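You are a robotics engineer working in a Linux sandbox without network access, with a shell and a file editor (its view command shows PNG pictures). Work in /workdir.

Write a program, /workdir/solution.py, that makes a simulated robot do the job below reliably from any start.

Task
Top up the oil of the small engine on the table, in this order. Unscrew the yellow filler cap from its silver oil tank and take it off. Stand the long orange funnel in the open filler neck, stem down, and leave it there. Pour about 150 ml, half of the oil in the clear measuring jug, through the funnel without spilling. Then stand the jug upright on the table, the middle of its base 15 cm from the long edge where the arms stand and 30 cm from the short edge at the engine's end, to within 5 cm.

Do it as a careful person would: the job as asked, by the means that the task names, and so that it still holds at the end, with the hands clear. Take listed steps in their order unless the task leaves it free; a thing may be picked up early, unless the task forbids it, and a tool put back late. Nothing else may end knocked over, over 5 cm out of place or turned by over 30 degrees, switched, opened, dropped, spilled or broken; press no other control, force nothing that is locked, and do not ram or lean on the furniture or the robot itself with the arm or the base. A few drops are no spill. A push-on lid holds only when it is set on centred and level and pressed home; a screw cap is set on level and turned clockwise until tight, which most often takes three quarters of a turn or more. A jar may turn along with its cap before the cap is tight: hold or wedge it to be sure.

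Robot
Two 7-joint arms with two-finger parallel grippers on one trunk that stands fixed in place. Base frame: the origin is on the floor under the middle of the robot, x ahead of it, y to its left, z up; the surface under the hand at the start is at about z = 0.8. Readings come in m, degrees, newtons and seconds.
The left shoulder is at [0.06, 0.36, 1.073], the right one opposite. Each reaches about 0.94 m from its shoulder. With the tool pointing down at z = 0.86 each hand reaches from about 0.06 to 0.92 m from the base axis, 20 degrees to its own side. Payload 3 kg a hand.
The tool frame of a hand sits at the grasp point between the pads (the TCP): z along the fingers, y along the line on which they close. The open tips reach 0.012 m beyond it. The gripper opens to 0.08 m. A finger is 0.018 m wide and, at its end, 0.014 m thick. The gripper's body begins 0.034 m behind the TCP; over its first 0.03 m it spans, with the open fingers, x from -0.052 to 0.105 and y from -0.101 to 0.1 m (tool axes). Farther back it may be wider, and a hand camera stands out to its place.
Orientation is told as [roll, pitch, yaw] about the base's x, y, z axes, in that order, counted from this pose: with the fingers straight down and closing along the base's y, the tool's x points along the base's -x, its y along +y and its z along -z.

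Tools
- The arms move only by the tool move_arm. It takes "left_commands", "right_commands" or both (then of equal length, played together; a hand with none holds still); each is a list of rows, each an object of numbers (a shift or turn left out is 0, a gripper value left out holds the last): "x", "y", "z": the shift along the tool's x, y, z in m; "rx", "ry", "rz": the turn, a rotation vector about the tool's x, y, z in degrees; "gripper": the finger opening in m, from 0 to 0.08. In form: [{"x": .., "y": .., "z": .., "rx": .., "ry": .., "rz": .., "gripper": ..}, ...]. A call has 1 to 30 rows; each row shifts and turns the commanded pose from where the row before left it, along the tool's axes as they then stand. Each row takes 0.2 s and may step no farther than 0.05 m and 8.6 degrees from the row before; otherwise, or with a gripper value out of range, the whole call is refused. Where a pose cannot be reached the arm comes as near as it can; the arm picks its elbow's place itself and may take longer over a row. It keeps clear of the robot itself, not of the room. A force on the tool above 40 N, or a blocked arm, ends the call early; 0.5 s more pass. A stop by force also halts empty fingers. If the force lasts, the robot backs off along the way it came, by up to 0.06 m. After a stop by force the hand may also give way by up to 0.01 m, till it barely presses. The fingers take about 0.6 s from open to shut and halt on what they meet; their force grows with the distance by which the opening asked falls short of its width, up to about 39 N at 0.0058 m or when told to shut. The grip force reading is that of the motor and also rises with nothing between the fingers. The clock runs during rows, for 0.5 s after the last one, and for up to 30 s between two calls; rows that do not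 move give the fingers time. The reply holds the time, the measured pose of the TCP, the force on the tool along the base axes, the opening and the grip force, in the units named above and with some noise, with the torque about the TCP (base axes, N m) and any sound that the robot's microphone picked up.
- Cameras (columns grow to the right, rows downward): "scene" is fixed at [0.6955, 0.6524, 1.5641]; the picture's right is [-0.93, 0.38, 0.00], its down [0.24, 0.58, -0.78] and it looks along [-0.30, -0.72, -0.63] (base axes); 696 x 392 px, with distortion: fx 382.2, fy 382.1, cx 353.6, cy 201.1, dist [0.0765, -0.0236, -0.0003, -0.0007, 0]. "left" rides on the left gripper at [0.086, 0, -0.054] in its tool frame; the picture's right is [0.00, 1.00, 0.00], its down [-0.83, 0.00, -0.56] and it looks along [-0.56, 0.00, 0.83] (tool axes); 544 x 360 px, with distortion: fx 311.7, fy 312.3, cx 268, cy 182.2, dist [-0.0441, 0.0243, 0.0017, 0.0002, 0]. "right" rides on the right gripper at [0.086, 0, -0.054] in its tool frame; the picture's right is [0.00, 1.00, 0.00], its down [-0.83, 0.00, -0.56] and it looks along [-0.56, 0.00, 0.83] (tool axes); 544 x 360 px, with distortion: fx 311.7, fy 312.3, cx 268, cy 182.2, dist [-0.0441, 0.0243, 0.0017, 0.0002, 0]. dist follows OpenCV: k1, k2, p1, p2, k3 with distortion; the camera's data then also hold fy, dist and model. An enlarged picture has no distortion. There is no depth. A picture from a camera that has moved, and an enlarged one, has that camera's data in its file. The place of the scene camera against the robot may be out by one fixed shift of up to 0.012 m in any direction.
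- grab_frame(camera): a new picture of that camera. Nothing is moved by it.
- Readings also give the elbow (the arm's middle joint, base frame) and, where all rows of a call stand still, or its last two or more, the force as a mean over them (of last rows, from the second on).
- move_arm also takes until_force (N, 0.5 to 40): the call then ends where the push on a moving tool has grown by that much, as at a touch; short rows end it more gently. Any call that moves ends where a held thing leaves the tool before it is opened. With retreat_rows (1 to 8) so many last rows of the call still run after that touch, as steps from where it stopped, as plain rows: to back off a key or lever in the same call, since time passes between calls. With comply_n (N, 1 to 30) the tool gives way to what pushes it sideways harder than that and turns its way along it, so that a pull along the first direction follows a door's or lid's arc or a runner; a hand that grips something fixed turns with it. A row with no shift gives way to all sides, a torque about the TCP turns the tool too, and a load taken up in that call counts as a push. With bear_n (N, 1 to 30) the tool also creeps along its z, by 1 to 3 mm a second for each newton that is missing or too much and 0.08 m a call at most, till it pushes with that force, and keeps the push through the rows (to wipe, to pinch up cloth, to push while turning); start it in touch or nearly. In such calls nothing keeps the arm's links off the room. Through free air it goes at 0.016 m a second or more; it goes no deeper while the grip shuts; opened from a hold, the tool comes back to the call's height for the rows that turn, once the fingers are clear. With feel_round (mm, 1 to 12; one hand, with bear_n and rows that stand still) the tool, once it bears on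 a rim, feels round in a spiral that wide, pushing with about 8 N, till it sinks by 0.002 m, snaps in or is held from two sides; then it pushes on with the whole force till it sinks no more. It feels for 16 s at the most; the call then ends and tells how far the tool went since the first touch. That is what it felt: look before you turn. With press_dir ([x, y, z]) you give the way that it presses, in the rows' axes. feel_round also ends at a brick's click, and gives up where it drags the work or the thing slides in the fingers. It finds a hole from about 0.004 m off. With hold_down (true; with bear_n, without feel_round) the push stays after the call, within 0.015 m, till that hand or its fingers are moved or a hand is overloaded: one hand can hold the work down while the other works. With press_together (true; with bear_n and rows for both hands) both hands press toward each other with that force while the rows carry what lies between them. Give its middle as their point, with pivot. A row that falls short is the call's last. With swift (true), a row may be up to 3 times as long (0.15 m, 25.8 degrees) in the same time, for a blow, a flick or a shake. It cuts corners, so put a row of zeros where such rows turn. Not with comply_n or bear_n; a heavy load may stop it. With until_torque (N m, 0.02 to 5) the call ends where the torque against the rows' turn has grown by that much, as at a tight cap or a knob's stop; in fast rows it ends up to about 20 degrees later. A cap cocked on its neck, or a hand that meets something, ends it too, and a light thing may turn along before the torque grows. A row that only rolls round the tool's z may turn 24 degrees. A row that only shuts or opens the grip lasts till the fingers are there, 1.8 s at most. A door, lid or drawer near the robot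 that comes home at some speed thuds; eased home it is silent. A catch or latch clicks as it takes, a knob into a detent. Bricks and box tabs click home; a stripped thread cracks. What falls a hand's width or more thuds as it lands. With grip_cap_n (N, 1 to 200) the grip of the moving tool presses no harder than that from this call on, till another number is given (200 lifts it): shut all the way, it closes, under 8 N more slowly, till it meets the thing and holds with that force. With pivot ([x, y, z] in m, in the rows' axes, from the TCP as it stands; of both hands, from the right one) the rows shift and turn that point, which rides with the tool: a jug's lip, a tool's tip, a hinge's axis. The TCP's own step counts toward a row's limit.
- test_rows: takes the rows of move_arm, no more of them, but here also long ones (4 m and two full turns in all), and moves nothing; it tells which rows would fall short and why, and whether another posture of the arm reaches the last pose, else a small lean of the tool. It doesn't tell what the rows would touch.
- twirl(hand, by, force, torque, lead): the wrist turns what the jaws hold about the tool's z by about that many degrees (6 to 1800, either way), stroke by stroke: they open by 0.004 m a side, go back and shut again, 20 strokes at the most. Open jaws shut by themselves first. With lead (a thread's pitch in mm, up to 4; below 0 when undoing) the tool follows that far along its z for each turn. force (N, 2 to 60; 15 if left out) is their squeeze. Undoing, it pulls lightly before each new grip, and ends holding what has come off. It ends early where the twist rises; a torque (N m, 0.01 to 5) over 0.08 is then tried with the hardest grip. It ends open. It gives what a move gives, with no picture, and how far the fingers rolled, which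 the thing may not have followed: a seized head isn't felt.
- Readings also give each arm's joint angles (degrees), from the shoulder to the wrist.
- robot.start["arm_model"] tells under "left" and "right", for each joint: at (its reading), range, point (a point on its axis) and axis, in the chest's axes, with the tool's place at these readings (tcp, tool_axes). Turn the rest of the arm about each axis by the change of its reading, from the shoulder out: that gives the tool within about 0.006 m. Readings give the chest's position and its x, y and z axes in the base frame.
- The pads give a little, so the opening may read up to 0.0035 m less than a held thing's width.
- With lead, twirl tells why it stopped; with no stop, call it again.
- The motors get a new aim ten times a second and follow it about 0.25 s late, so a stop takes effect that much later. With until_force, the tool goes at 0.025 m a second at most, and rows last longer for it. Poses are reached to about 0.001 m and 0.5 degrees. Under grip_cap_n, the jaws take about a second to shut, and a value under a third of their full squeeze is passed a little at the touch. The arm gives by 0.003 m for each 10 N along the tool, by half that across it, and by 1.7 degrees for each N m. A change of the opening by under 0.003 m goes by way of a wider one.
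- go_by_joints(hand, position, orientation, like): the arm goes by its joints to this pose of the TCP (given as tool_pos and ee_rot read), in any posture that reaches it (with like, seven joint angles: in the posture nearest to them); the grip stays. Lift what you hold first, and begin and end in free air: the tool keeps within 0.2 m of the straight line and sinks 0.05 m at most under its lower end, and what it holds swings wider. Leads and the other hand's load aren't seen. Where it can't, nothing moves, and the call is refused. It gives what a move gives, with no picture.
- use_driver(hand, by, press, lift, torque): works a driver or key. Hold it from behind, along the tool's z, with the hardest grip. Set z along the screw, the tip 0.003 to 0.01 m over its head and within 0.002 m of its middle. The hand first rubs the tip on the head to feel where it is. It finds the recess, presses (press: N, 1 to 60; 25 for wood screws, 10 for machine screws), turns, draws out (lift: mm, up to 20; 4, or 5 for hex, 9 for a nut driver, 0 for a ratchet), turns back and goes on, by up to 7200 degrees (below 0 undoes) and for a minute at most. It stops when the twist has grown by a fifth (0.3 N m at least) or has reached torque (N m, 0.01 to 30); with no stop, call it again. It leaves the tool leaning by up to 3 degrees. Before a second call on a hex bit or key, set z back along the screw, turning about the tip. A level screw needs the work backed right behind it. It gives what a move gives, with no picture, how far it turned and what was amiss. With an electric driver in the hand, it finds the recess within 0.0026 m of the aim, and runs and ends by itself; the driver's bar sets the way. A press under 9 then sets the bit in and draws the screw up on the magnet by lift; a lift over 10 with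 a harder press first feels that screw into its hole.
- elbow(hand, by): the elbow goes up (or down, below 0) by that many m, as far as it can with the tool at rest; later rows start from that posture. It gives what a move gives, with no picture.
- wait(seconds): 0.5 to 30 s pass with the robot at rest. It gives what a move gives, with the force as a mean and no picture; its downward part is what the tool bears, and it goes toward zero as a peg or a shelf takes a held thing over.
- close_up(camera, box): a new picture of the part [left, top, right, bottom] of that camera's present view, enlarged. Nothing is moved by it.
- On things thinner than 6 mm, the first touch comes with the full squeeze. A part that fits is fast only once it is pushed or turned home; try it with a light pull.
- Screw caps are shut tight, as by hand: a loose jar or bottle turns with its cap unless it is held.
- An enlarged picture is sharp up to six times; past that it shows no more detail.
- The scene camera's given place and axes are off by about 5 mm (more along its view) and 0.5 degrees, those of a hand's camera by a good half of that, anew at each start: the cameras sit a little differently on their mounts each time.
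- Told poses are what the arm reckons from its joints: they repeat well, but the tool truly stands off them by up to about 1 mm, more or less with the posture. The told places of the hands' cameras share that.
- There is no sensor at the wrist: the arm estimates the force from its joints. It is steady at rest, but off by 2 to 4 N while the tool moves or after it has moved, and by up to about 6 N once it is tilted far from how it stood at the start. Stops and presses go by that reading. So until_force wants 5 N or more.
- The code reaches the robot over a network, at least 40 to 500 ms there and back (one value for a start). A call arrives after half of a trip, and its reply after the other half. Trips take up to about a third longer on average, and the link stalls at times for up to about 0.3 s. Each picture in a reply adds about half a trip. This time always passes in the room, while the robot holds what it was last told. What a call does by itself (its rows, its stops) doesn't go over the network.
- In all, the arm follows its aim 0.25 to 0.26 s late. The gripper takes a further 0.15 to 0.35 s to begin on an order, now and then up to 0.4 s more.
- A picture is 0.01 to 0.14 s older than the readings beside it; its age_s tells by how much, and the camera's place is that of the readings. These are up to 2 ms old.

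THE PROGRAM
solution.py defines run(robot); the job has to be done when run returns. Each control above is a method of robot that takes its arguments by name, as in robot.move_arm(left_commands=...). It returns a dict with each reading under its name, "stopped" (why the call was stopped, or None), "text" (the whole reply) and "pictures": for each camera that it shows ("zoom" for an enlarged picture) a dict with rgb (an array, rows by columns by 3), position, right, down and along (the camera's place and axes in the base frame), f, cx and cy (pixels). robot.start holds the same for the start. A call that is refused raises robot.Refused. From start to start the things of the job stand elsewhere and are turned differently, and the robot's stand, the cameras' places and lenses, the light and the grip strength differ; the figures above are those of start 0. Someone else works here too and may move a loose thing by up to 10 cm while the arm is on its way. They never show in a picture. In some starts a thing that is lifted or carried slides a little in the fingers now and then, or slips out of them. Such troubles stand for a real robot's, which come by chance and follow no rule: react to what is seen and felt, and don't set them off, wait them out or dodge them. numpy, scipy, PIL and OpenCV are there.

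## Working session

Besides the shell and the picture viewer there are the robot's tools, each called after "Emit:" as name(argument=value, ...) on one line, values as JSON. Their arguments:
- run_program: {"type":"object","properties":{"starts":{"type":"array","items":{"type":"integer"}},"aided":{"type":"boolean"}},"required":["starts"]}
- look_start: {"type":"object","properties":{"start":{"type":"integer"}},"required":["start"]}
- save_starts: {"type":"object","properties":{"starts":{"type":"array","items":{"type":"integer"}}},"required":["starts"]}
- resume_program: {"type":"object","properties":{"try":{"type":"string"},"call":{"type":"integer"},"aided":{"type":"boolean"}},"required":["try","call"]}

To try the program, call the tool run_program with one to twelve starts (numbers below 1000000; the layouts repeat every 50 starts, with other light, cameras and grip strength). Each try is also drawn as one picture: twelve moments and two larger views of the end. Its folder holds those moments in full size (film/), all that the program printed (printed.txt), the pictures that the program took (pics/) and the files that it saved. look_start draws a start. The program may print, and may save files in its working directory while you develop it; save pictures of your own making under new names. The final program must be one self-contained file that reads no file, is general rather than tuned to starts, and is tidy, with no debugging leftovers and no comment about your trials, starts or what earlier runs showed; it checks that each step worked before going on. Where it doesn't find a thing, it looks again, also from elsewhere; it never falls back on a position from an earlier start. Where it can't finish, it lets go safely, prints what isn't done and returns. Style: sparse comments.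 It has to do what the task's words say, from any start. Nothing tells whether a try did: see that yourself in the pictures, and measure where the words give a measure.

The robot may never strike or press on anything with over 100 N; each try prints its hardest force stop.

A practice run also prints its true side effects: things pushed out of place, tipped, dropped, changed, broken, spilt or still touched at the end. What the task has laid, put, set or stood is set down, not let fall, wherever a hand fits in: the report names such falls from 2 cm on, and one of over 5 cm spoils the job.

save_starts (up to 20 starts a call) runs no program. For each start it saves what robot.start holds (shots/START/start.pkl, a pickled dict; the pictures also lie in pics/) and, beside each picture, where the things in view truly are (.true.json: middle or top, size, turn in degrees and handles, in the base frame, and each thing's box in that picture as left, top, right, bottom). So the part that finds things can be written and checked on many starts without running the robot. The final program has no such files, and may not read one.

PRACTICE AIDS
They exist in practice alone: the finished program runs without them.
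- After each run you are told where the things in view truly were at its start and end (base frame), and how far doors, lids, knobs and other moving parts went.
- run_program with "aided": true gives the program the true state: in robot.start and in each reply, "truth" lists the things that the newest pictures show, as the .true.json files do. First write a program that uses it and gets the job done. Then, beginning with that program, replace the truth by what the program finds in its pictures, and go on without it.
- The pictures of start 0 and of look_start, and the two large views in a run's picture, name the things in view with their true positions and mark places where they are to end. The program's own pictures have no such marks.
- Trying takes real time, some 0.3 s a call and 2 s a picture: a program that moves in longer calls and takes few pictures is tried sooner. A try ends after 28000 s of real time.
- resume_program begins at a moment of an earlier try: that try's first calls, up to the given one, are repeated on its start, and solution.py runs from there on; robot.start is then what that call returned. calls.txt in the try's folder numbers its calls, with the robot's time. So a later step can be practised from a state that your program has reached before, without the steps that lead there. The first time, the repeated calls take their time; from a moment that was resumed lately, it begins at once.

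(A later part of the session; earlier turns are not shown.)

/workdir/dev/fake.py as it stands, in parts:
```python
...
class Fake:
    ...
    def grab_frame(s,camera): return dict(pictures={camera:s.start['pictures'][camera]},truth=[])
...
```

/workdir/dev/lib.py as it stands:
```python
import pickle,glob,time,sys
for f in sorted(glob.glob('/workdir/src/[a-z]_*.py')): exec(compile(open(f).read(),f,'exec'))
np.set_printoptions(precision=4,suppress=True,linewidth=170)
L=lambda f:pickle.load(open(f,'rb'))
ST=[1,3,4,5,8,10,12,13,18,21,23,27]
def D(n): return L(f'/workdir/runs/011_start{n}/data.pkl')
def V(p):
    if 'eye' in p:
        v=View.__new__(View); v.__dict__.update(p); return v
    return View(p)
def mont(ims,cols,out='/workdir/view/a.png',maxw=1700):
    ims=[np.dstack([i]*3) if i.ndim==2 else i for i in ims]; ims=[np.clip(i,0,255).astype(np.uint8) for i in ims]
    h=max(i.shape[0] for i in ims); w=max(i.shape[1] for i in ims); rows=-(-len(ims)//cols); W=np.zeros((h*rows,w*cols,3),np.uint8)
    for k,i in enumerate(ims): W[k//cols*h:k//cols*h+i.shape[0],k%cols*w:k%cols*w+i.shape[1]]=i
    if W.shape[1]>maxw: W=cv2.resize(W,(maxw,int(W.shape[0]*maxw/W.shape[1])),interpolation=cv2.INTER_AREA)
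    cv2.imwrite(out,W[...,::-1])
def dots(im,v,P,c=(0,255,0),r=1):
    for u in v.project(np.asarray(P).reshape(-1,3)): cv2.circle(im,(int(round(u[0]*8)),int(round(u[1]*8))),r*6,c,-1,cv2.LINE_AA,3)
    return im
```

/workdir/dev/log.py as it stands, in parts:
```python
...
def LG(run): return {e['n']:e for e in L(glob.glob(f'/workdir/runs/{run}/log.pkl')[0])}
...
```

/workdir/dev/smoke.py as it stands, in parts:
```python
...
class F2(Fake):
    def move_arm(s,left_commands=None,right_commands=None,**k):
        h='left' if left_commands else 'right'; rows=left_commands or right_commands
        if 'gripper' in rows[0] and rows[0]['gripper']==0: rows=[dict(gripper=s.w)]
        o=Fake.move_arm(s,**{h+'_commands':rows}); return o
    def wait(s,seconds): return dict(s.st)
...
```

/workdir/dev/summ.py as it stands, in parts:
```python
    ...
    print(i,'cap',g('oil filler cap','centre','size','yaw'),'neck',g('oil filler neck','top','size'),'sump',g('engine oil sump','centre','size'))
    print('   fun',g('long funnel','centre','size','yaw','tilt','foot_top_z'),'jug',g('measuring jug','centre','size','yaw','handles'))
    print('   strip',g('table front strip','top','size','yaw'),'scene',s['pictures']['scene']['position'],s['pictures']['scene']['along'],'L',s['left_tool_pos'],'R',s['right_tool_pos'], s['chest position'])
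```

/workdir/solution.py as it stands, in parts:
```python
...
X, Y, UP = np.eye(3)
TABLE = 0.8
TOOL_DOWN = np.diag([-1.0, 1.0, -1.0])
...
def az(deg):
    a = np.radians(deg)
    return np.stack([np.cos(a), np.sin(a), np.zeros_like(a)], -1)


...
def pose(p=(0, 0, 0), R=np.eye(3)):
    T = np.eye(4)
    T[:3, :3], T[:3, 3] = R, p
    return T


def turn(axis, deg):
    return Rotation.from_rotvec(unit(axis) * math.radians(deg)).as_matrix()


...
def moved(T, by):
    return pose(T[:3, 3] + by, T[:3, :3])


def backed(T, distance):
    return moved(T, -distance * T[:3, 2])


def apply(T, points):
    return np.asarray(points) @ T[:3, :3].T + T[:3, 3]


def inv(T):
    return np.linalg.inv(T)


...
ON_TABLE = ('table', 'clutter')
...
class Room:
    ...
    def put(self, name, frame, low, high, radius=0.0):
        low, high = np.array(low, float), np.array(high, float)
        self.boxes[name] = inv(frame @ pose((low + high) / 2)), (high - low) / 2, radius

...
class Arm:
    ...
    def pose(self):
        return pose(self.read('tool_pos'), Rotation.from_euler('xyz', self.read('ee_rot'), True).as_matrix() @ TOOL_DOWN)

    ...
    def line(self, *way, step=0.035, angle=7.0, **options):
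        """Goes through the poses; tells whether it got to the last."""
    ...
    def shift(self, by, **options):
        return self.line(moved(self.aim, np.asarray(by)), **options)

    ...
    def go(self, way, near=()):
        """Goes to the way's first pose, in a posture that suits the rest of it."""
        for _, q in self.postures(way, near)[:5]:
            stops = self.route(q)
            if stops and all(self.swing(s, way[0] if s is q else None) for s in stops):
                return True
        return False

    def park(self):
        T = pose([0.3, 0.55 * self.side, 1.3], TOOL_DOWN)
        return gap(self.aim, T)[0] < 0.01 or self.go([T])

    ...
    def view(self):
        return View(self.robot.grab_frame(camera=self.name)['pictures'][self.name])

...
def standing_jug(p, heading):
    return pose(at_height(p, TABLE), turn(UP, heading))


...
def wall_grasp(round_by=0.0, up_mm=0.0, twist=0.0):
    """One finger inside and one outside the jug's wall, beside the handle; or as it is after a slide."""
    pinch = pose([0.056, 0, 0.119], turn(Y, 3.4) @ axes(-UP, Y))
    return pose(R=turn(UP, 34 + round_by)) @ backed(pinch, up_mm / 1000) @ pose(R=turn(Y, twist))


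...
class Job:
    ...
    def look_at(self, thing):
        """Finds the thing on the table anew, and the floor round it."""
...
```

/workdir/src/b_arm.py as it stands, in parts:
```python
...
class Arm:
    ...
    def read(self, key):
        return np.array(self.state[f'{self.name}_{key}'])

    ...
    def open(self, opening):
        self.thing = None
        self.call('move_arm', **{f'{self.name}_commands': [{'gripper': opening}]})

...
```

View /workdir/runs/014_start110/film.png

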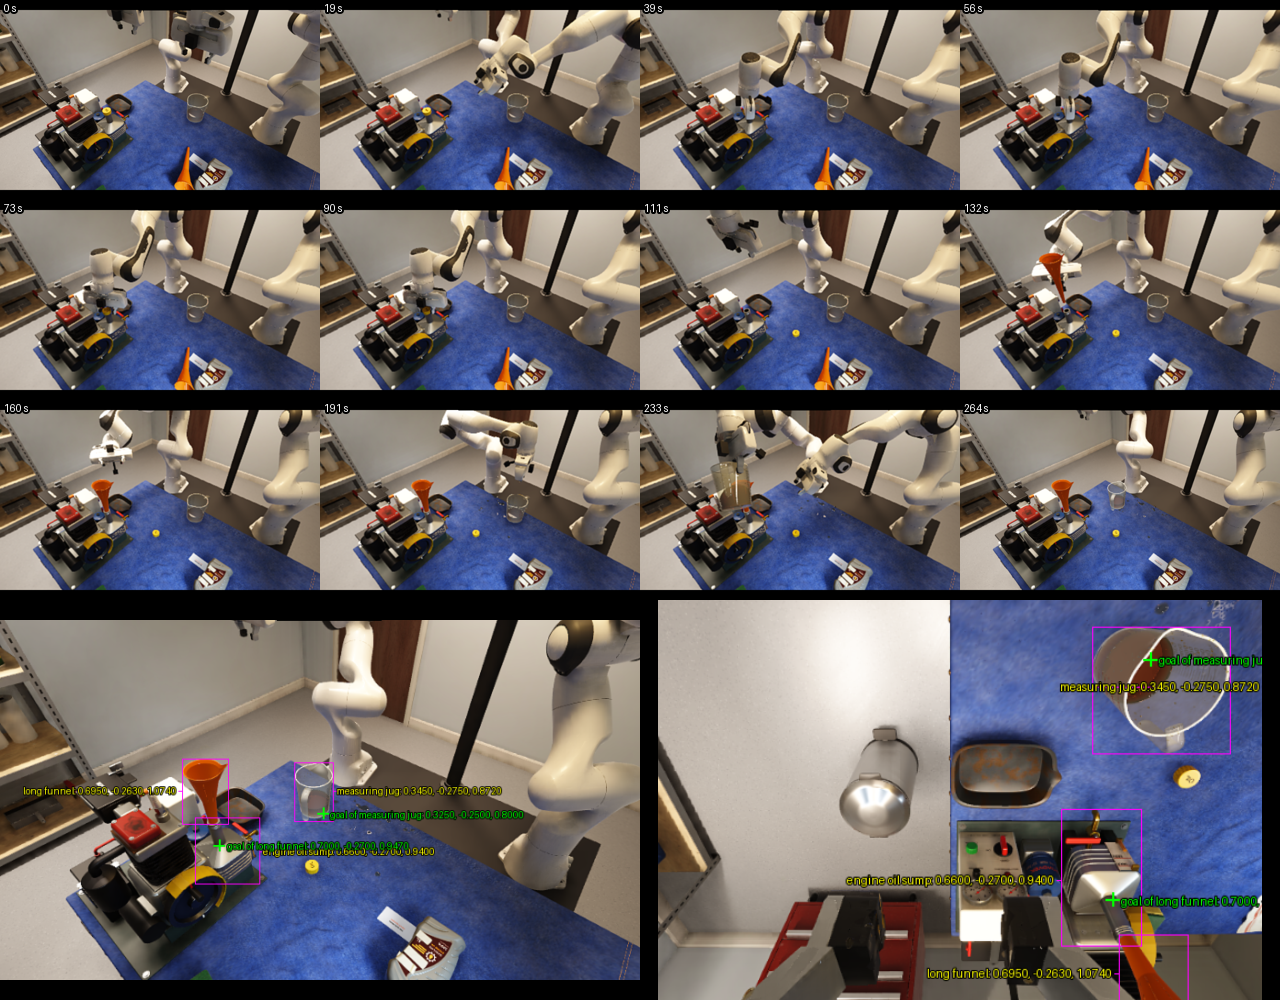

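```bash
cd /workdir && python3 - <<'EOF'
exec(open('/workdir/dev/log.py').read())
g=LG('014_start110'); ims=[g[n]['pic']['rgb'] for n in (109,111,114,125)]
g=LG('014_start100'); ims+=[g[n]['pic']['rgb'] for n in (107,109,116,135,138)]
mont(ims,3)
print(g[108]['text']); print(g[117]['text'])
EOF
```

```text
time: 188.1
left_tool_pos: [0.3, 0.5497, 1.3003]
left_ee_rot: [0.1, -0.1, 0.0]
left_force: [0.1, -0.1, -0.5]
left_torque: [-0.07, 0.07, -0.1]
left_opening: 0.08
left_grip_force: 0.1
left_joint angles: [-15.3, -43.4, -13.1, 122.1, -9.2, 100.3, -26.5]
left_elbow: [-0.0979, 0.3361, 1.358]
right_tool_pos: [0.288, 0.1205, 1.0196]
right_ee_rot: [-2.9, 0.0, 65.4]
right_force: [0.8, -2.3, -7.8]
right_torque: [0.4, 0.23, -0.04]
right_opening: 0.0028
right_grip_force: 52.9
right_joint angles: [36.2, 0.7, 29.2, 125.8, -4.0, 53.6, 2.4]
right_elbow: [0.0971, -0.283, 1.3881]
right joints allow a turn about the tool's z of: [110.0, -210.0]
chest position: [0.0, 0.0, 1.0729]
chest axes: [[1.0, 0.0, -0.0001], [0.0, 1.0, 0.0], [0.0001, 0.0, 1.0]]
time: 203.4
left_tool_pos: [0.3, 0.5498, 1.3004]
left_ee_rot: [0.1, -0.1, 0.0]
left_force: [2.1, 1.2, -0.5]
left_torque: [-0.19, 0.21, -0.05]
left_opening: 0.08
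left_grip_force: 0.1
left_joint angles: [-15.3, -43.4, -13.1, 122.1, -9.2, 100.3, -26.5]
left_elbow: [-0.0979, 0.3361, 1.358]
right_tool_pos: [0.2847, 0.1191, 0.9877]
right_ee_rot: [-3.9, -0.6, 69.3]
right_force: [2.1, -0.9, -1.8]
right_torque: [0.11, 0.22, -0.2]
right_opening: 0.0
right_grip_force: 41.3
right_joint angles: [36.8, 2.7, 29.1, 129.0, -6.9, 47.9, 1.2]
right_elbow: [0.1058, -0.2759, 1.385]
right joints allow a turn about the tool's z of: [110.0, -210.0]
chest position: [0.0001, 0.0001, 1.0729]
chest axes: [[1.0, 0.0, -0.0002], [0.0, 1.0, -0.0001], [0.0002, 0.0001, 1.0]]
stopped in row 1 (right hand): the held thing left the tool; the commanded pose is now the measured one
```

View /workdir/view/a.png

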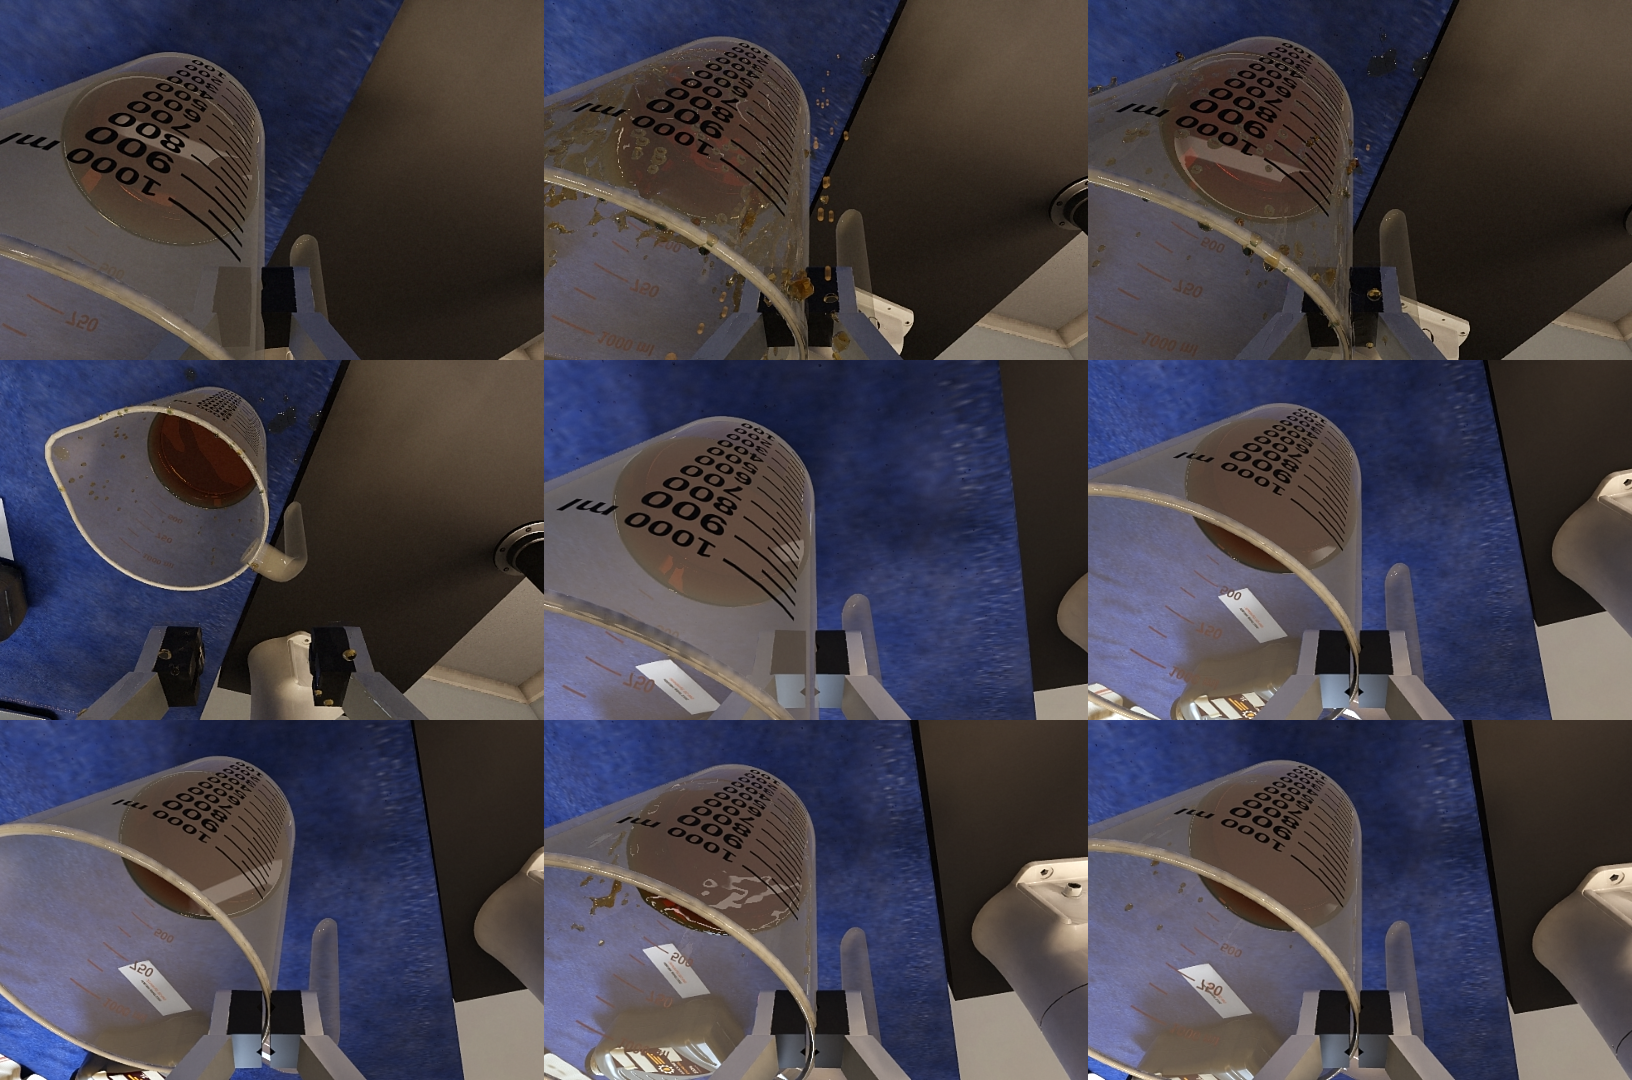

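```bash
cd /workdir && python3 - <<'EOF'
exec(open('/workdir/dev/log.py').read())
for r,a,b in (('014_start111',59,63),('013_start5',60,72)):
    g=LG(r)
    for n in range(a,b):
        e=g[n]; s=e['st']; t=e['truth'].get('oil filler cap')
        if e['name']=='move_arm': print(r,n,e['tag'],round(s['time'],1),len(e['args'].get('right_commands',[])),s['right_tool_pos'],s['right_opening'],t and t['centre'],(s['stopped'] or '')[:30])
g=LG('014_start100')
for n in range(55,95):
    e=g[n]; s=e['st']
    T=pose(s['right_tool_pos'],Rotation.from_euler('xyz',s['right_ee_rot'],True).as_matrix()@TOOL_DOWN)
    for k in ('oil filler cap','long funnel'):
        t=e['truth'].get(k)
        if t and s['right_grip_force']>10 and np.linalg.norm(t['centre']-T[:3,3])<0.05 and 'right_commands' in e['args']: print(n,k[-6:],(apply(inv(T),np.array(t['centre']))*1000).round().tolist(),end='; ')
EOF
grep -n "" runs/014_start100/calls.txt | sed -n '126,134p' | cut -c1-150
cat > dev/x1.py <<'EOF'
import numpy as np
from scipy.spatial.transform import Rotation
def run(robot):
    def rep(tag,o):
        t=o.get('truth'); t=t['things'] if isinstance(t,dict) else t
        j=[x for x in t if x['name']=='measuring jug']
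        print(tag,o['time'],o['right_tool_pos'][2],j and (j[0]['centre'],j[0]['tilt']),o['right_force'][2],o['right_opening'],o['right_grip_force'],o['stopped'])
    o=robot.grab_frame(camera='right'); s=dict(robot.start); s.update(o); rep('s',s)
    R=Rotation.from_euler('xyz',s['right_ee_rot'],True).as_matrix()@np.diag([-1.,1,-1]); u=R[2]
    for i in range(14):
        d=u*0.004
        o=robot.move_arm(right_commands=[dict(x=d[0],y=d[1],z=d[2])]*2); rep(i,o)
EOF
cp dev/x1.py solution.py
```

```text
014_start111 59 unscrew 100.7 4 [0.7491, -0.2697, 1.0639] 0.0382 [0.75, -0.269, 1.064] 
014_start111 60 take_cap_off 102.1 3 [0.6686, -0.27, 1.1142] 0.0382 [0.67, -0.269, 1.115] 
014_start111 61 set_down 107.2 24 [0.6077, -0.117, 1.1161] 0.0 [0.621, -0.154, 0.809] stopped in row 15 (right hand)
014_start111 62 take_cap_off 108.7 1 [0.608, -0.1178, 1.1147] 0.08 [0.621, -0.154, 0.809] 
013_start5 60 take_cap_off 92.4 3 [0.6216, -0.3219, 1.1134] 0.0384 [0.62, -0.322, 1.114] 
013_start5 62 set_down 96.0 24 [0.6219, -0.2396, 1.1145] 0.0 [0.441, -0.283, 0.809] stopped in row 7 (right hand):
013_start5 63 take_cap_off 97.4 1 [0.6217, -0.24, 1.1144] 0.08 [0.441, -0.283, 0.809] 
013_start5 64 take_cap_off 98.2 1 [0.6219, -0.2402, 1.1441] 0.08 [0.441, -0.283, 0.809] 
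013_start5 69 take 104.3 1 [0.5236, 0.0272, 1.2223] 0.048 None 
55 er cap [-1.0, 0.0, -1.0]; 56 er cap [-1.0, 0.0, -0.0]; 57 er cap [-2.0, 0.0, 0.0]; 58 er cap [-2.0, 0.0, -0.0]; 59 er cap [-2.0, 0.0, -0.0]; 60 er cap [-1.0, -0.0, -1.0]; 61 er cap [-1.0, -0.0, -0.0]; 62 er cap [-1.0, 1.0, 0.0]; 75 funnel [2.0, 6.0, 5.0]; 76 funnel [3.0, 5.0, 5.0]; 77 funnel [3.0, 5.0, 6.0]; 79 funnel [2.0, 6.0, 5.0]; 84 funnel [3.0, 5.0, 5.0]; 85 funnel [3.0, 6.0, 5.0]; 86 funnel [3.0, 6.0, 5.0]; 126:126 215.7 s move_arm
127:127 218.2 s go_by_joints
128:128 220.7 s go_by_joints
129:129 220.9 s grab_frame
130:130 222.6 s move_arm
131:131 226.1 s move_arm
132:132 227.4 s move_arm
133:133 227.5 s grab_frame
134:134 229.8 s move_arm
```

Emit:
resume_program(try="runs/014_start100", call=107, aided=true)

```text
start 100: the program ran to its end; ended at 202 s after 15 calls; force stops 0; side effects: jug is still touched; picture: runs/015_start100/film.png
truly, at the start (base frame, m): engine oil sump middle [0.66, -0.17, 0.94], turned -90.0 degrees; long funnel middle [0.584, 0.243, 0.824], turned 118.0 degrees; oil filler neck top [0.7, -0.17, 0.947], turned -90.0 degrees; measuring jug middle [0.332, 0.111, 0.872], turned 122.0 degrees; table front strip top [0.305, 0.35, 0.8], turned -90.0 degrees; throttle lever middle [0.798, -0.247, 1.127], turned to -0.0 degrees (shut 0.0, open 40.0); sooty spark plug middle [0.799, -0.17, 1.15], turned -90.0 degrees; air filter latch middle [0.787, -0.378, 1.131], turned to 0.0 degrees (shut 0.0, open 90.0); oil filler cap middle [0.7, -0.17, 1.021], turned -90.0 degrees; air filter lid middle [0.831, -0.338, 1.118], turned to -0.0 degrees (shut 0.0, open 105.0); choke lever middle [0.798, -0.266, 1.047], turned to -0.0 degrees (shut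 0.0, open 40.0)
truly, at the end (base frame, m): engine oil sump middle [0.66, -0.17, 0.94], turned -90.0 degrees; long funnel middle [0.696, -0.165, 1.075], turned 124.0 degrees; oil filler neck top [0.7, -0.17, 0.947], turned -90.0 degrees; measuring jug middle [0.333, 0.11, 0.979], turned 122.0 degrees; table front strip top [0.305, 0.35, 0.8], turned -90.0 degrees; oil type note middle [0.511, 0.266, 0.8], its own corners [[0.489, 0.314, 0.8], [0.488, 0.218, 0.802], [0.533, 0.217, 0.8], [0.534, 0.313, 0.8]], 100% lying open; oil filler cap middle [0.526, -0.046, 0.809], turned -120.0 degrees; short tape strip middle [0.537, 0.34, 0.868], turned -93.0 degrees; long tape strip middle [0.588, 0.348, 0.868], turned -93.0 degrees; kinked tape strip middle [0.612, 0.338, 0.867], turned -93.0 degrees; taped engine oil bottle middle [0.596, 0.367, 0.835], turned -93.0 degrees
truly, parts that move: throttle lever turns from 0 (shut) to 40 (open) degrees: -0 at the start, -0 to -0 on the way, -0 at the end; air filter latch turns from 0 (shut) to 90 (open) degrees: 0 at the start, 0 to 0 on the way, 0 at the end; air filter lid turns from 0 (shut) to 105 (open) degrees: -0 at the start, -0 to -0 on the way, -0 at the end; choke lever turns from 0 (shut) to 40 (open) degrees: -0 at the start, -0 to -0 on the way, -0 at the end; oil drain valve turns from 0 (shut) to 90 (open) degrees: 0 at the start, 0 to 0 on the way, 0 at the end; release button slides from 0 (shut) to 4 (open) mm: -0 at the start, -0 to -0 on the way, -0 at the end; flywheel turns from 0 (shut) to 360 (open) degrees: 0 at the start, 0 to 0 on the way, 0 at the end; battery master switch turns from 0 (shut) to 90 (open) degrees: 0 at the start, 0 to 0 on the way, 0 at the end
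s 185.9 0.9192 ([0.332, 0.111, 0.873], 0) 0.7 0.0028 53.0 None
0 187.4 0.9269 ([0.33, 0.112, 0.874], 2) -2.7 0.0052 0.9 None
1 188.6 0.935 ([0.331, 0.11, 0.883], 1) -6.7 0.0028 53.0 None
2 189.7 0.943 ([0.331, 0.111, 0.891], 1) -6.5 0.0028 53.3 None
3 190.8 0.9512 ([0.332, 0.111, 0.899], 1) -5.2 0.0028 53.3 None
4 191.8 0.9593 ([0.332, 0.11, 0.907], 1) -7.6 0.0028 52.7 None
5 192.9 0.9673 ([0.332, 0.111, 0.915], 1) -6.4 0.0028 53.0 None
6 194.0 0.9754 ([0.332, 0.11, 0.923], 1) -5.4 0.0028 53.3 None
7 195.0 0.9837 ([0.332, 0.11, 0.932], 1) -6.6 0.0028 53.0 None
8 196.1 0.9909 ([0.332, 0.11, 0.939], 1) -6.8 0.0028 52.8 None
9 197.2 0.999 ([0.332, 0.11, 0.947], 1) -6.9 0.0028 53.6 None
10 198.3 1.0069 ([0.332, 0.111, 0.955], 1) -6.1 0.0028 52.9 None
11 199.3 1.0149 ([0.333, 0.11, 0.963], 1) -7.7 0.0028 53.1 None
12 200.4 1.0229 ([0.332, 0.11, 0.971], 1) -6.4 0.0028 53.1 None
13 201.5 1.0316 ([0.333, 0.11, 0.979], 1) -6.0 0.0028 53.3 None
```

```bash
cd /workdir && cat > dev/x1.py <<'EOF'
import numpy as np
from scipy.spatial.transform import Rotation
def run(robot):
    last=[None]
    def rep(tag,o):
        t=o.get('truth'); t=t['things'] if isinstance(t,dict) else t
        j=[x for x in t if x['name']=='measuring jug']
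        print(tag,o['time'],o['right_tool_pos'][2],j and (j[0]['centre'][2],j[0]['tilt']),o['right_force'][2],o['right_opening'],o['right_grip_force'],o['stopped'] or '')
    o=robot.grab_frame(camera='right'); s=dict(robot.start); s.update(o); rep('s',s)
    R=Rotation.from_euler('xyz',s['right_ee_rot'],True).as_matrix()@np.diag([-1.,1,-1]); u=R[2]
    for i in range(5): rep('w',robot.wait(seconds=0.5))
    for i in range(2): rep('z',robot.move_arm(right_commands=[{}]))
    for i in range(10):
        d=u*0.002
        rep(i,robot.move_arm(right_commands=[dict(x=d[0],y=d[1],z=d[2])]))
    d=u*0.01
    rep(i,robot.move_arm(right_commands=[dict(x=d[0],y=d[1],z=d[2])]*8))
EOF
cp dev/x1.py solution.py
```

```text
(no output)
```

Emit:
resume_program(try="runs/014_start100", call=107, aided=true)

```text
start 100: the program ran to its end; ended at 206 s after 19 calls; force stops 0; side effects: jug is still touched; picture: runs/016_start100/film.png
truly, at the start (base frame, m): engine oil sump middle [0.66, -0.17, 0.94], turned -90.0 degrees; long funnel middle [0.584, 0.243, 0.824], turned 118.0 degrees; oil filler neck top [0.7, -0.17, 0.947], turned -90.0 degrees; measuring jug middle [0.332, 0.111, 0.872], turned 122.0 degrees; table front strip top [0.305, 0.35, 0.8], turned -90.0 degrees; throttle lever middle [0.798, -0.247, 1.127], turned to -0.0 degrees (shut 0.0, open 40.0); sooty spark plug middle [0.799, -0.17, 1.15], turned -90.0 degrees; air filter latch middle [0.787, -0.378, 1.131], turned to 0.0 degrees (shut 0.0, open 90.0); oil filler cap middle [0.7, -0.17, 1.021], turned -90.0 degrees; air filter lid middle [0.831, -0.338, 1.118], turned to -0.0 degrees (shut 0.0, open 105.0); choke lever middle [0.798, -0.266, 1.047], turned to -0.0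 degrees (shut 0.0, open 40.0)
truly, at the end (base frame, m): engine oil sump middle [0.66, -0.17, 0.94], turned -90.0 degrees; long funnel middle [0.696, -0.165, 1.075], turned 124.0 degrees; oil filler neck top [0.7, -0.17, 0.947], turned -90.0 degrees; measuring jug middle [0.331, 0.111, 0.968], turned 122.0 degrees; table front strip top [0.305, 0.35, 0.8], turned -90.0 degrees; oil type note middle [0.511, 0.266, 0.8], its own corners [[0.489, 0.314, 0.8], [0.488, 0.218, 0.802], [0.533, 0.217, 0.8], [0.534, 0.313, 0.8]], 100% lying open; oil filler cap middle [0.526, -0.046, 0.809], turned -120.0 degrees; short tape strip middle [0.537, 0.34, 0.868], turned -93.0 degrees; long tape strip middle [0.588, 0.348, 0.868], turned -93.0 degrees; kinked tape strip middle [0.612, 0.338, 0.867], turned -93.0 degrees; taped engine oil bottle middle [0.596, 0.367, 0.835], turned -93.0 degrees
truly, parts that move: throttle lever turns from 0 (shut) to 40 (open) degrees: -0 at the start, -0 to -0 on the way, -0 at the end; air filter latch turns from 0 (shut) to 90 (open) degrees: 0 at the start, 0 to 0 on the way, 0 at the end; air filter lid turns from 0 (shut) to 105 (open) degrees: -0 at the start, -0 to -0 on the way, -0 at the end; choke lever turns from 0 (shut) to 40 (open) degrees: -0 at the start, -0 to -0 on the way, -0 at the end
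s 185.9 0.9193 (0.873, 0) 0.7 0.0028 52.9 
w 187.5 0.9193 (0.873, 0) -0.3 0.0028 53.1 
w 188.7 0.9193 (0.873, 0) -0.4 0.0028 53.1 
w 189.8 0.9193 (0.873, 0) -0.1 0.0028 53.7 
w 191.1 0.9193 (0.873, 0) 0.0 0.0028 53.2 
w 192.4 0.9193 (0.873, 0) 0.2 0.0028 53.4 
z 193.3 0.9193 (0.873, 0) 0.2 0.0028 53.3 
z 194.2 0.9193 (0.873, 0) 0.4 0.0028 53.5 
0 195.1 0.9202 (0.873, 1) -4.0 0.0028 53.0 
1 195.9 0.9212 (0.874, 1) -5.4 0.0028 53.1 
2 197.0 0.9238 (0.873, 0) -1.1 0.0028 52.8 
3 197.8 0.9257 (0.874, 1) -5.7 0.0028 52.9 
4 198.7 0.9275 (0.876, 1) -6.5 0.0028 53.1 
5 199.7 0.9315 (0.88, 1) -5.6 0.0028 52.7 
6 200.6 0.9328 (0.882, 1) -6.5 0.0028 52.7 
7 201.5 0.9351 (0.884, 1) -5.8 0.0028 53.0 
8 202.3 0.9371 (0.886, 1) -6.8 0.0028 52.7 
9 203.2 0.9385 (0.887, 1) -6.4 0.0028 52.6 
9 205.5 1.0194 (0.968, 1) -5.9 0.0028 53.4
```

```bash
cd /workdir && cat > dev/x2.py <<'EOF'

VAR=__VAR__
def run(robot):
    job=Job(robot); arm=job.right; TRU={}
    call=Arm.call
    class R:
        start=robot.start; Refused=robot.Refused
        def __getattr__(s,n):
            def g(**k):
                o=getattr(robot,n)(**k); t=o.get('truth')
                if t is not None: TRU.update({x['name']:x for x in (t['things'] if isinstance(t,dict) else t)})
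                return o
            return g
    job.left.robot=arm.robot=R()
    job.room.put('engine', pose(), [0.55, -2, 0], [2, 2, TABLE + 0.4])
    job.left.park()
    job.look_at(job.jug)
    def J():
        j=TRU['measuring jug']; return standing_jug(np.array(j['centre'])-0.0155*az(j['yaw']),j['yaw'])
    def loc(): return apply(inv(arm.pose()),np.array(TRU['measuring jug']['centre']))*1000
    out=[]
    for k in range(8):
        deep,cap=VAR[k%len(VAR)]
        G=wall_grasp(0,-deep); T=J()@G
        arm.open(0.035)
        if k==0:
            if not arm.go([backed(T,0.13),T],(*ON_TABLE,'jug')): print('no go'); return
            arm.view()
        arm.line(backed(T,0.06),T,step=0.02)
        arm.call('move_arm',right_commands=[{'gripper':0.0}],grip_cap_n=cap); arm.call('wait',seconds=0.5)
        a=loc(); t0=arm.state['time']
        arm.shift(0.1*UP,step=0.015); b=loc(); w=arm.state['right_opening'],arm.state['right_grip_force']
        cv2.imwrite(f'lift{k}.png',arm.view().rgb[...,::-1])
        arm.call('wait',seconds=4); c=loc()
        print(k,VAR[k%len(VAR)],(b-a).round().tolist(),(c-b).round().tolist(),w,TRU['measuring jug']['tilt'])
        if w[0]<0.001 or TRU['measuring jug']['tilt']>30: return
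        h=TRU['measuring jug']['centre'][2]-0.872
        arm.shift(-(h-0.01)*UP,step=0.015); arm.shift(-0.02*UP,step=0.0015,until_force=7)
        arm.open(0.035); arm.line(backed(arm.aim,0.06),step=0.02)
EOF
(cat src/[a-z]_*.py; sed 's/__VAR__/[(5,25)]/' dev/x2.py) > solution.py
```

```text
(no output)
```

Emit:
run_program(starts=[100,110,111], aided=true)

```text
start 100: the program ran to its end; ended at 182 s after 95 calls; force stops 0; side effects: something was spilt; picture: runs/017_start100/film.png
truly, at the start (base frame, m): engine oil sump middle [0.66, -0.17, 0.94], turned -90.0 degrees; long funnel middle [0.584, 0.243, 0.824], turned 118.0 degrees; oil filler neck top [0.7, -0.17, 0.947], turned -90.0 degrees; measuring jug middle [0.332, 0.111, 0.872], turned 122.0 degrees; table front strip top [0.305, 0.35, 0.8], turned -90.0 degrees; throttle lever middle [0.798, -0.247, 1.127], turned to -0.0 degrees (shut 0.0, open 40.0); sooty spark plug middle [0.799, -0.17, 1.15], turned -90.0 degrees; air filter latch middle [0.787, -0.378, 1.131], turned to 0.0 degrees (shut 0.0, open 90.0); oil filler cap middle [0.7, -0.17, 1.021], turned -90.0 degrees; air filter lid middle [0.831, -0.338, 1.118], turned to -0.0 degrees (shut 0.0, open 105.0); choke lever middle [0.798, -0.266, 1.047], turned to -0.0 degrees (shut 0.0, open 40.0)
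truly, at the end (base frame, m): engine oil sump middle [0.66, -0.17, 0.94], turned -90.0 degrees; long funnel middle [0.584, 0.243, 0.824], turned 118.0 degrees; oil filler neck top [0.7, -0.17, 0.947], turned -90.0 degrees; measuring jug middle [0.313, 0.122, 0.872], turned 122.0 degrees; table front strip top [0.305, 0.35, 0.8], turned -90.0 degrees; oil type note middle [0.511, 0.266, 0.8], its own corners [[0.489, 0.314, 0.8], [0.488, 0.218, 0.802], [0.533, 0.217, 0.8], [0.534, 0.313, 0.8]], 100% lying open; short tape strip middle [0.537, 0.34, 0.868], turned -93.0 degrees; long tape strip middle [0.588, 0.348, 0.868], turned -93.0 degrees; taped engine oil bottle middle [0.596, 0.367, 0.835], turned -93.0 degrees; kinked tape strip middle [0.612, 0.338, 0.867], turned -93.0 degrees
truly, parts that move: throttle lever turns from 0 (shut) to 40 (open) degrees: -0 at the start, -0 to -0 on the way, -0 at the end; air filter latch turns from 0 (shut) to 90 (open) degrees: 0 at the start, 0 to 0 on the way, 0 at the end; air filter lid turns from 0 (shut) to 105 (open) degrees: -0 at the start, -0 to -0 on the way, -0 at the end; choke lever turns from 0 (shut) to 40 (open) degrees: -0 at the start, -0 to -0 on the way, -0 at the end
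0 (5, 25) [-0.0, -0.0, 1.0] [0.0, 0.0, -0.0] (0.0029, 28.3) 1
1 (5, 25) [-1.0, 1.0, -0.0] [0.0, -0.0, -0.0] (0.0029, 26.6) 1
2 (5, 25) [-1.0, 0.0, 15.0] [1.0, -0.0, 0.0] (0.0029, 26.5) 1
3 (5, 25) [-0.0, -0.0, 1.0] [-0.0, -0.0, -1.0] (0.0029, 26.5) 0
4 (5, 25) [-0.0, 1.0, 1.0] [0.0, 0.0, -0.0] (0.0029, 26.0) 1
5 (5, 25) [0.0, -0.0, 2.0] [0.0, -0.0, -0.0] (0.0029, 26.7) 1
6 (5, 25) [-0.0, 0.0, 1.0] [-1.0, 0.0, 0.0] (0.0029, 26.8) 1
7 (5, 25) [-0.0, -0.0, -0.0] [-1.0, 0.0, -0.0] (0.0029, 24.5) 1

start 110: the program ran to its end; ended at 164 s after 95 calls; force stops 0; side effects: none; picture: runs/017_start110/film.png
truly, at the start (base frame, m): engine oil sump middle [0.66, -0.27, 0.94], turned -90.0 degrees; long funnel middle [0.584, 0.143, 0.824], turned 118.0 degrees; oil filler neck top [0.7, -0.27, 0.947], turned -90.0 degrees; measuring jug middle [0.25, -0.016, 0.872], turned 164.0 degrees; table front strip top [0.305, 0.25, 0.8], turned -90.0 degrees; sooty spark plug middle [0.799, -0.27, 1.15], turned -90.0 degrees; throttle lever middle [0.798, -0.347, 1.127], turned to -0.0 degrees (shut 0.0, open 40.0); oil filler cap middle [0.7, -0.27, 1.021], turned -90.0 degrees; air filter latch middle [0.788, -0.478, 1.131], turned to 0.0 degrees (shut 0.0, open 90.0); air filter lid middle [0.831, -0.438, 1.118], turned to -0.0 degrees (shut 0.0, open 105.0); choke lever middle [0.798, -0.365, 1.047], turned to -0.0 degrees (shut 0.0, open 40.0)
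truly, at the end (base frame, m): engine oil sump middle [0.66, -0.27, 0.94], turned -90.0 degrees; long funnel middle [0.584, 0.143, 0.824], turned 118.0 degrees; oil filler neck top [0.7, -0.27, 0.947], turned -90.0 degrees; measuring jug middle [0.231, -0.023, 0.872], turned 164.0 degrees; table front strip top [0.305, 0.25, 0.8], turned -90.0 degrees; oil type note middle [0.511, 0.166, 0.8], its own corners [[0.489, 0.214, 0.8], [0.488, 0.118, 0.802], [0.533, 0.118, 0.8], [0.534, 0.213, 0.8]], 100% lying open
truly, parts that move: throttle lever turns from 0 (shut) to 40 (open) degrees: -0 at the start, -0 to -0 on the way, -0 at the end; air filter latch turns from 0 (shut) to 90 (open) degrees: 0 at the start, 0 to 0 on the way, 0 at the end; air filter lid turns from 0 (shut) to 105 (open) degrees: -0 at the start, -0 to -0 on the way, -0 at the end; choke lever turns from 0 (shut) to 40 (open) degrees: -0 at the start, -0 to -0 on the way, -0 at the end
0 (5, 25) [0.0, 0.0, -0.0] [-0.0, -0.0, -0.0] (0.003, 25.0) 1
1 (5, 25) [-0.0, 1.0, -1.0] [1.0, -0.0, 0.0] (0.003, 24.7) 1
2 (5, 25) [0.0, 0.0, 0.0] [0.0, -0.0, -0.0] (0.003, 24.7) 1
3 (5, 25) [1.0, 0.0, -0.0] [0.0, -0.0, -0.0] (0.003, 24.6) 1
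4 (5, 25) [-1.0, 0.0, -1.0] [0.0, -1.0, 1.0] (0.003, 24.5) 1
5 (5, 25) [-0.0, -0.0, -0.0] [-0.0, -0.0, -0.0] (0.003, 24.7) 1
6 (5, 25) [-1.0, 0.0, -0.0] [0.0, -0.0, -0.0] (0.003, 24.4) 1
7 (5, 25) [1.0, 1.0, 23.0] [-0.0, -0.0, 0.0] (0.003, 24.1) 1

start 111: the program ran to its end; ended at 178 s after 95 calls; force stops 0; side effects: none; picture: runs/017_start111/film.png
truly, at the start (base frame, m): engine oil sump middle [0.71, -0.27, 0.94], turned -90.0 degrees; long funnel middle [0.634, 0.143, 0.824], turned 118.0 degrees; oil filler neck top [0.75, -0.27, 0.947], turned -90.0 degrees; measuring jug middle [0.312, -0.038, 0.872], turned 94.0 degrees; table front strip top [0.355, 0.25, 0.8], turned -90.0 degrees
truly, at the end (base frame, m): engine oil sump middle [0.71, -0.27, 0.94], turned -90.0 degrees; long funnel middle [0.634, 0.143, 0.824], turned 118.0 degrees; oil filler neck top [0.75, -0.27, 0.947], turned -90.0 degrees; measuring jug middle [0.299, -0.019, 0.872], turned 94.0 degrees; table front strip top [0.355, 0.25, 0.8], turned -90.0 degrees; oil type note middle [0.561, 0.166, 0.8], its own corners [[0.539, 0.214, 0.8], [0.538, 0.118, 0.802], [0.583, 0.118, 0.8], [0.584, 0.213, 0.8]], 100% lying open; short tape strip middle [0.587, 0.24, 0.868], turned -93.0 degrees
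0 (5, 25) [0.0, -0.0, -0.0] [0.0, -0.0, -0.0] (0.0027, 25.7) 1
1 (5, 25) [-1.0, 1.0, 1.0] [1.0, -0.0, 0.0] (0.0027, 24.6) 1
2 (5, 25) [0.0, 0.0, -0.0] [-0.0, 0.0, 0.0] (0.0027, 25.6) 1
3 (5, 25) [-0.0, 1.0, 1.0] [0.0, -0.0, -0.0] (0.0027, 25.2) 1
4 (5, 25) [-1.0, 0.0, 1.0] [-0.0, -0.0, -0.0] (0.0027, 25.2) 1
5 (5, 25) [1.0, 0.0, 22.0] [0.0, 0.0, -1.0] (0.0027, 23.4) 1
6 (5, 25) [0.0, 0.0, 1.0] [0.0, 0.0, -1.0] (0.0027, 25.3) 0
7 (5, 25) [0.0, -0.0, -1.0] [0.0, 0.0, 1.0] (0.0027, 24.6) 1
```

```bash
cd /workdir && cat > dev/x1.py <<'EOF'
import numpy as np,cv2
from scipy.spatial.transform import Rotation
def run(robot):
    def rep(tag,o):
        t=o.get('truth'); t=t['things'] if isinstance(t,dict) else t
        j=[x for x in t if x['name']=='measuring jug']
        print(tag,o.get('time'),o.get('right_tool_pos'),j and (j[0]['centre'],j[0]['tilt']),o.get('right_opening'),o.get('right_grip_force'))
    o=robot.grab_frame(camera='right'); s=dict(robot.start); s.update(o); rep('s',s)
    R=Rotation.from_euler('xyz',s['right_ee_rot'],True).as_matrix()@np.diag([-1.,1,-1]); u=R[2]
    d=u*0.03
    rep('l',robot.move_arm(right_commands=[dict(x=d[0],y=d[1],z=d[2])]*2))
    ims=[]
    for i in range(12):
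        o=robot.grab_frame(camera='right'); rep(i,o); ims.append(o['pictures']['right']['rgb'])
    rep('w',robot.wait(seconds=0.5))
    np.save('ims.npy',np.array(ims))
EOF
cp dev/x1.py solution.py
```

```text
(no output)
```

Emit:
resume_program(try="runs/014_start100", call=107, aided=true)

```text
start 100: the program ran to its end; ended at 192 s after 15 calls; force stops 0; side effects: jug is still touched; picture: runs/018_start100/film.png
truly, at the start (base frame, m): engine oil sump middle [0.66, -0.17, 0.94], turned -90.0 degrees; long funnel middle [0.584, 0.243, 0.824], turned 118.0 degrees; oil filler neck top [0.7, -0.17, 0.947], turned -90.0 degrees; measuring jug middle [0.332, 0.111, 0.872], turned 122.0 degrees; table front strip top [0.305, 0.35, 0.8], turned -90.0 degrees; throttle lever middle [0.798, -0.247, 1.127], turned to -0.0 degrees (shut 0.0, open 40.0); sooty spark plug middle [0.799, -0.17, 1.15], turned -90.0 degrees; air filter latch middle [0.787, -0.378, 1.131], turned to 0.0 degrees (shut 0.0, open 90.0); oil filler cap middle [0.7, -0.17, 1.021], turned -90.0 degrees; air filter lid middle [0.831, -0.338, 1.118], turned to -0.0 degrees (shut 0.0, open 105.0); choke lever middle [0.798, -0.266, 1.047], turned to -0.0 degrees (shut 0.0, open 40.0)
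truly, at the end (base frame, m): engine oil sump middle [0.66, -0.17, 0.94], turned -90.0 degrees; long funnel middle [0.696, -0.165, 1.075], turned 124.0 degrees; oil filler neck top [0.7, -0.17, 0.947], turned -90.0 degrees; measuring jug middle [0.332, 0.111, 0.918], turned 122.0 degrees; table front strip top [0.305, 0.35, 0.8], turned -90.0 degrees; oil type note middle [0.511, 0.266, 0.8], its own corners [[0.489, 0.314, 0.8], [0.488, 0.218, 0.802], [0.533, 0.217, 0.8], [0.534, 0.313, 0.8]], 100% lying open; oil filler cap middle [0.526, -0.046, 0.809], turned -120.0 degrees; short tape strip middle [0.537, 0.34, 0.868], turned -93.0 degrees; long tape strip middle [0.588, 0.348, 0.868], turned -93.0 degrees; taped engine oil bottle middle [0.596, 0.367, 0.835], turned -93.0 degrees; kinked tape strip middle [0.612, 0.338, 0.867], turned -93.0 degrees
truly, parts that move: throttle lever turns from 0 (shut) to 40 (open) degrees: -0 at the start, -0 to -0 on the way, -0 at the end; air filter latch turns from 0 (shut) to 90 (open) degrees: 0 at the start, 0 to 0 on the way, 0 at the end; air filter lid turns from 0 (shut) to 105 (open) degrees: -0 at the start, -0 to -0 on the way, -0 at the end; choke lever turns from 0 (shut) to 40 (open) degrees: -0 at the start, -0 to -0 on the way, -0 at the end
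s 185.9 [0.2886, 0.1204, 0.9193] ([0.332, 0.111, 0.873], 0) 0.0028 52.9
l 187.4 [0.2887, 0.1194, 0.9777] ([0.331, 0.11, 0.917], 1) 0.003 45.3
0 None None ([0.331, 0.111, 0.918], 1) None None
1 None None ([0.332, 0.111, 0.918], 1) None None
2 None None ([0.332, 0.111, 0.918], 1) None None
3 None None ([0.332, 0.111, 0.918], 1) None None
4 None None ([0.332, 0.111, 0.918], 1) None None
5 None None ([0.332, 0.111, 0.918], 1) None None
6 None None ([0.332, 0.111, 0.918], 1) None None
7 None None ([0.332, 0.111, 0.918], 1) None None
8 None None ([0.332, 0.111, 0.918], 1) None None
9 None None ([0.332, 0.111, 0.918], 1) None None
10 None None ([0.332, 0.111, 0.918], 1) None None
11 None None ([0.332, 0.111, 0.918], 1) None None
w 191.5 [0.2886, 0.1201, 0.9789] ([0.332, 0.111, 0.918], 1) 0.0028 53.4
```

```bash
cd /workdir && cat > dev/x3.py <<'EOF'

VAR=__VAR__
def run(robot):
    job=Job(robot); arm=job.right; TRU={}
    class R:
        start=robot.start; Refused=robot.Refused
        def __getattr__(s,n):
            def g(**k):
                o=getattr(robot,n)(**k); t=o.get('truth')
                if t is not None: TRU.update({x['name']:x for x in (t['things'] if isinstance(t,dict) else t)})
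                return o
            return g
    job.left.robot=arm.robot=R()
    job.room.put('engine', pose(), [0.55, -2, 0], [2, 2, TABLE + 0.4])
    job.left.park()
    job.look_at(job.jug)
    def J():
        j=TRU['measuring jug']; return standing_jug(np.array(j['centre'])-0.0155*az(j['yaw']),j['yaw'])
    def loc(): return apply(inv(arm.pose()),np.array(TRU['measuring jug']['centre']))*1000
    for k,(deep,cap,tilt,slack) in enumerate(VAR):
        G=wall_grasp(0,-deep); J0=J(); T=J0@G
        arm.open(0.035)
        if k==0:
            if not arm.go([backed(T,0.13),T],(*ON_TABLE,'jug')): print('no go'); return
            arm.view()
        arm.line(backed(T,0.06),T,step=0.02)
        arm.call('move_arm',right_commands=[{'gripper':0.0}],grip_cap_n=cap); arm.call('wait',seconds=0.5)
        piv=pose(0.05*np.sign(tilt)*az(34),turn(UP,34)); E=piv@pose(R=turn(Y,tilt))@inv(piv)
        arm.shift(0.03*UP,step=0.015); arm.line(moved(J0@E@G,0.03*UP),angle=3); a=loc()
        o=arm.call('move_arm',right_commands=[{'gripper':slack},{}]); w=arm.state['right_opening'],arm.state['right_grip_force']; b=loc(); tb=TRU['measuring jug']['tilt']; low=TRU['measuring jug']['foot_top_z'][0]
        arm.call('move_arm',right_commands=[{'gripper':0.0}]); c=loc()
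        im=arm.view().rgb; cv2.imwrite(f'lift{k}.png',im[...,::-1])
        print(k,VAR[k],(b-a).round().tolist(),(c-a).round().tolist(),w,tb,low,TRU['measuring jug']['tilt'])
        if arm.state['right_opening']<0.001 or TRU['measuring jug']['tilt']>40: return
        arm.line(moved(T,0.045*UP),angle=3)
        h=TRU['measuring jug']['centre'][2]-0.872
        arm.shift(-(h-0.008)*UP,step=0.015); arm.shift(-0.02*UP,step=0.0015,until_force=7)
        arm.open(0.035); arm.line(backed(arm.aim,0.06),step=0.02)
EOF
(cat src/[a-z]_*.py; sed 's/__VAR__/[(5,200,0,0.006),(5,200,10,0.006),(5,200,20,0.006),(5,200,20,0.008),(5,200,0,0.008),(5,25,20,0.006),(5,25,0,0.006)]/' dev/x3.py) > solution.py
```

```text
(no output)
```

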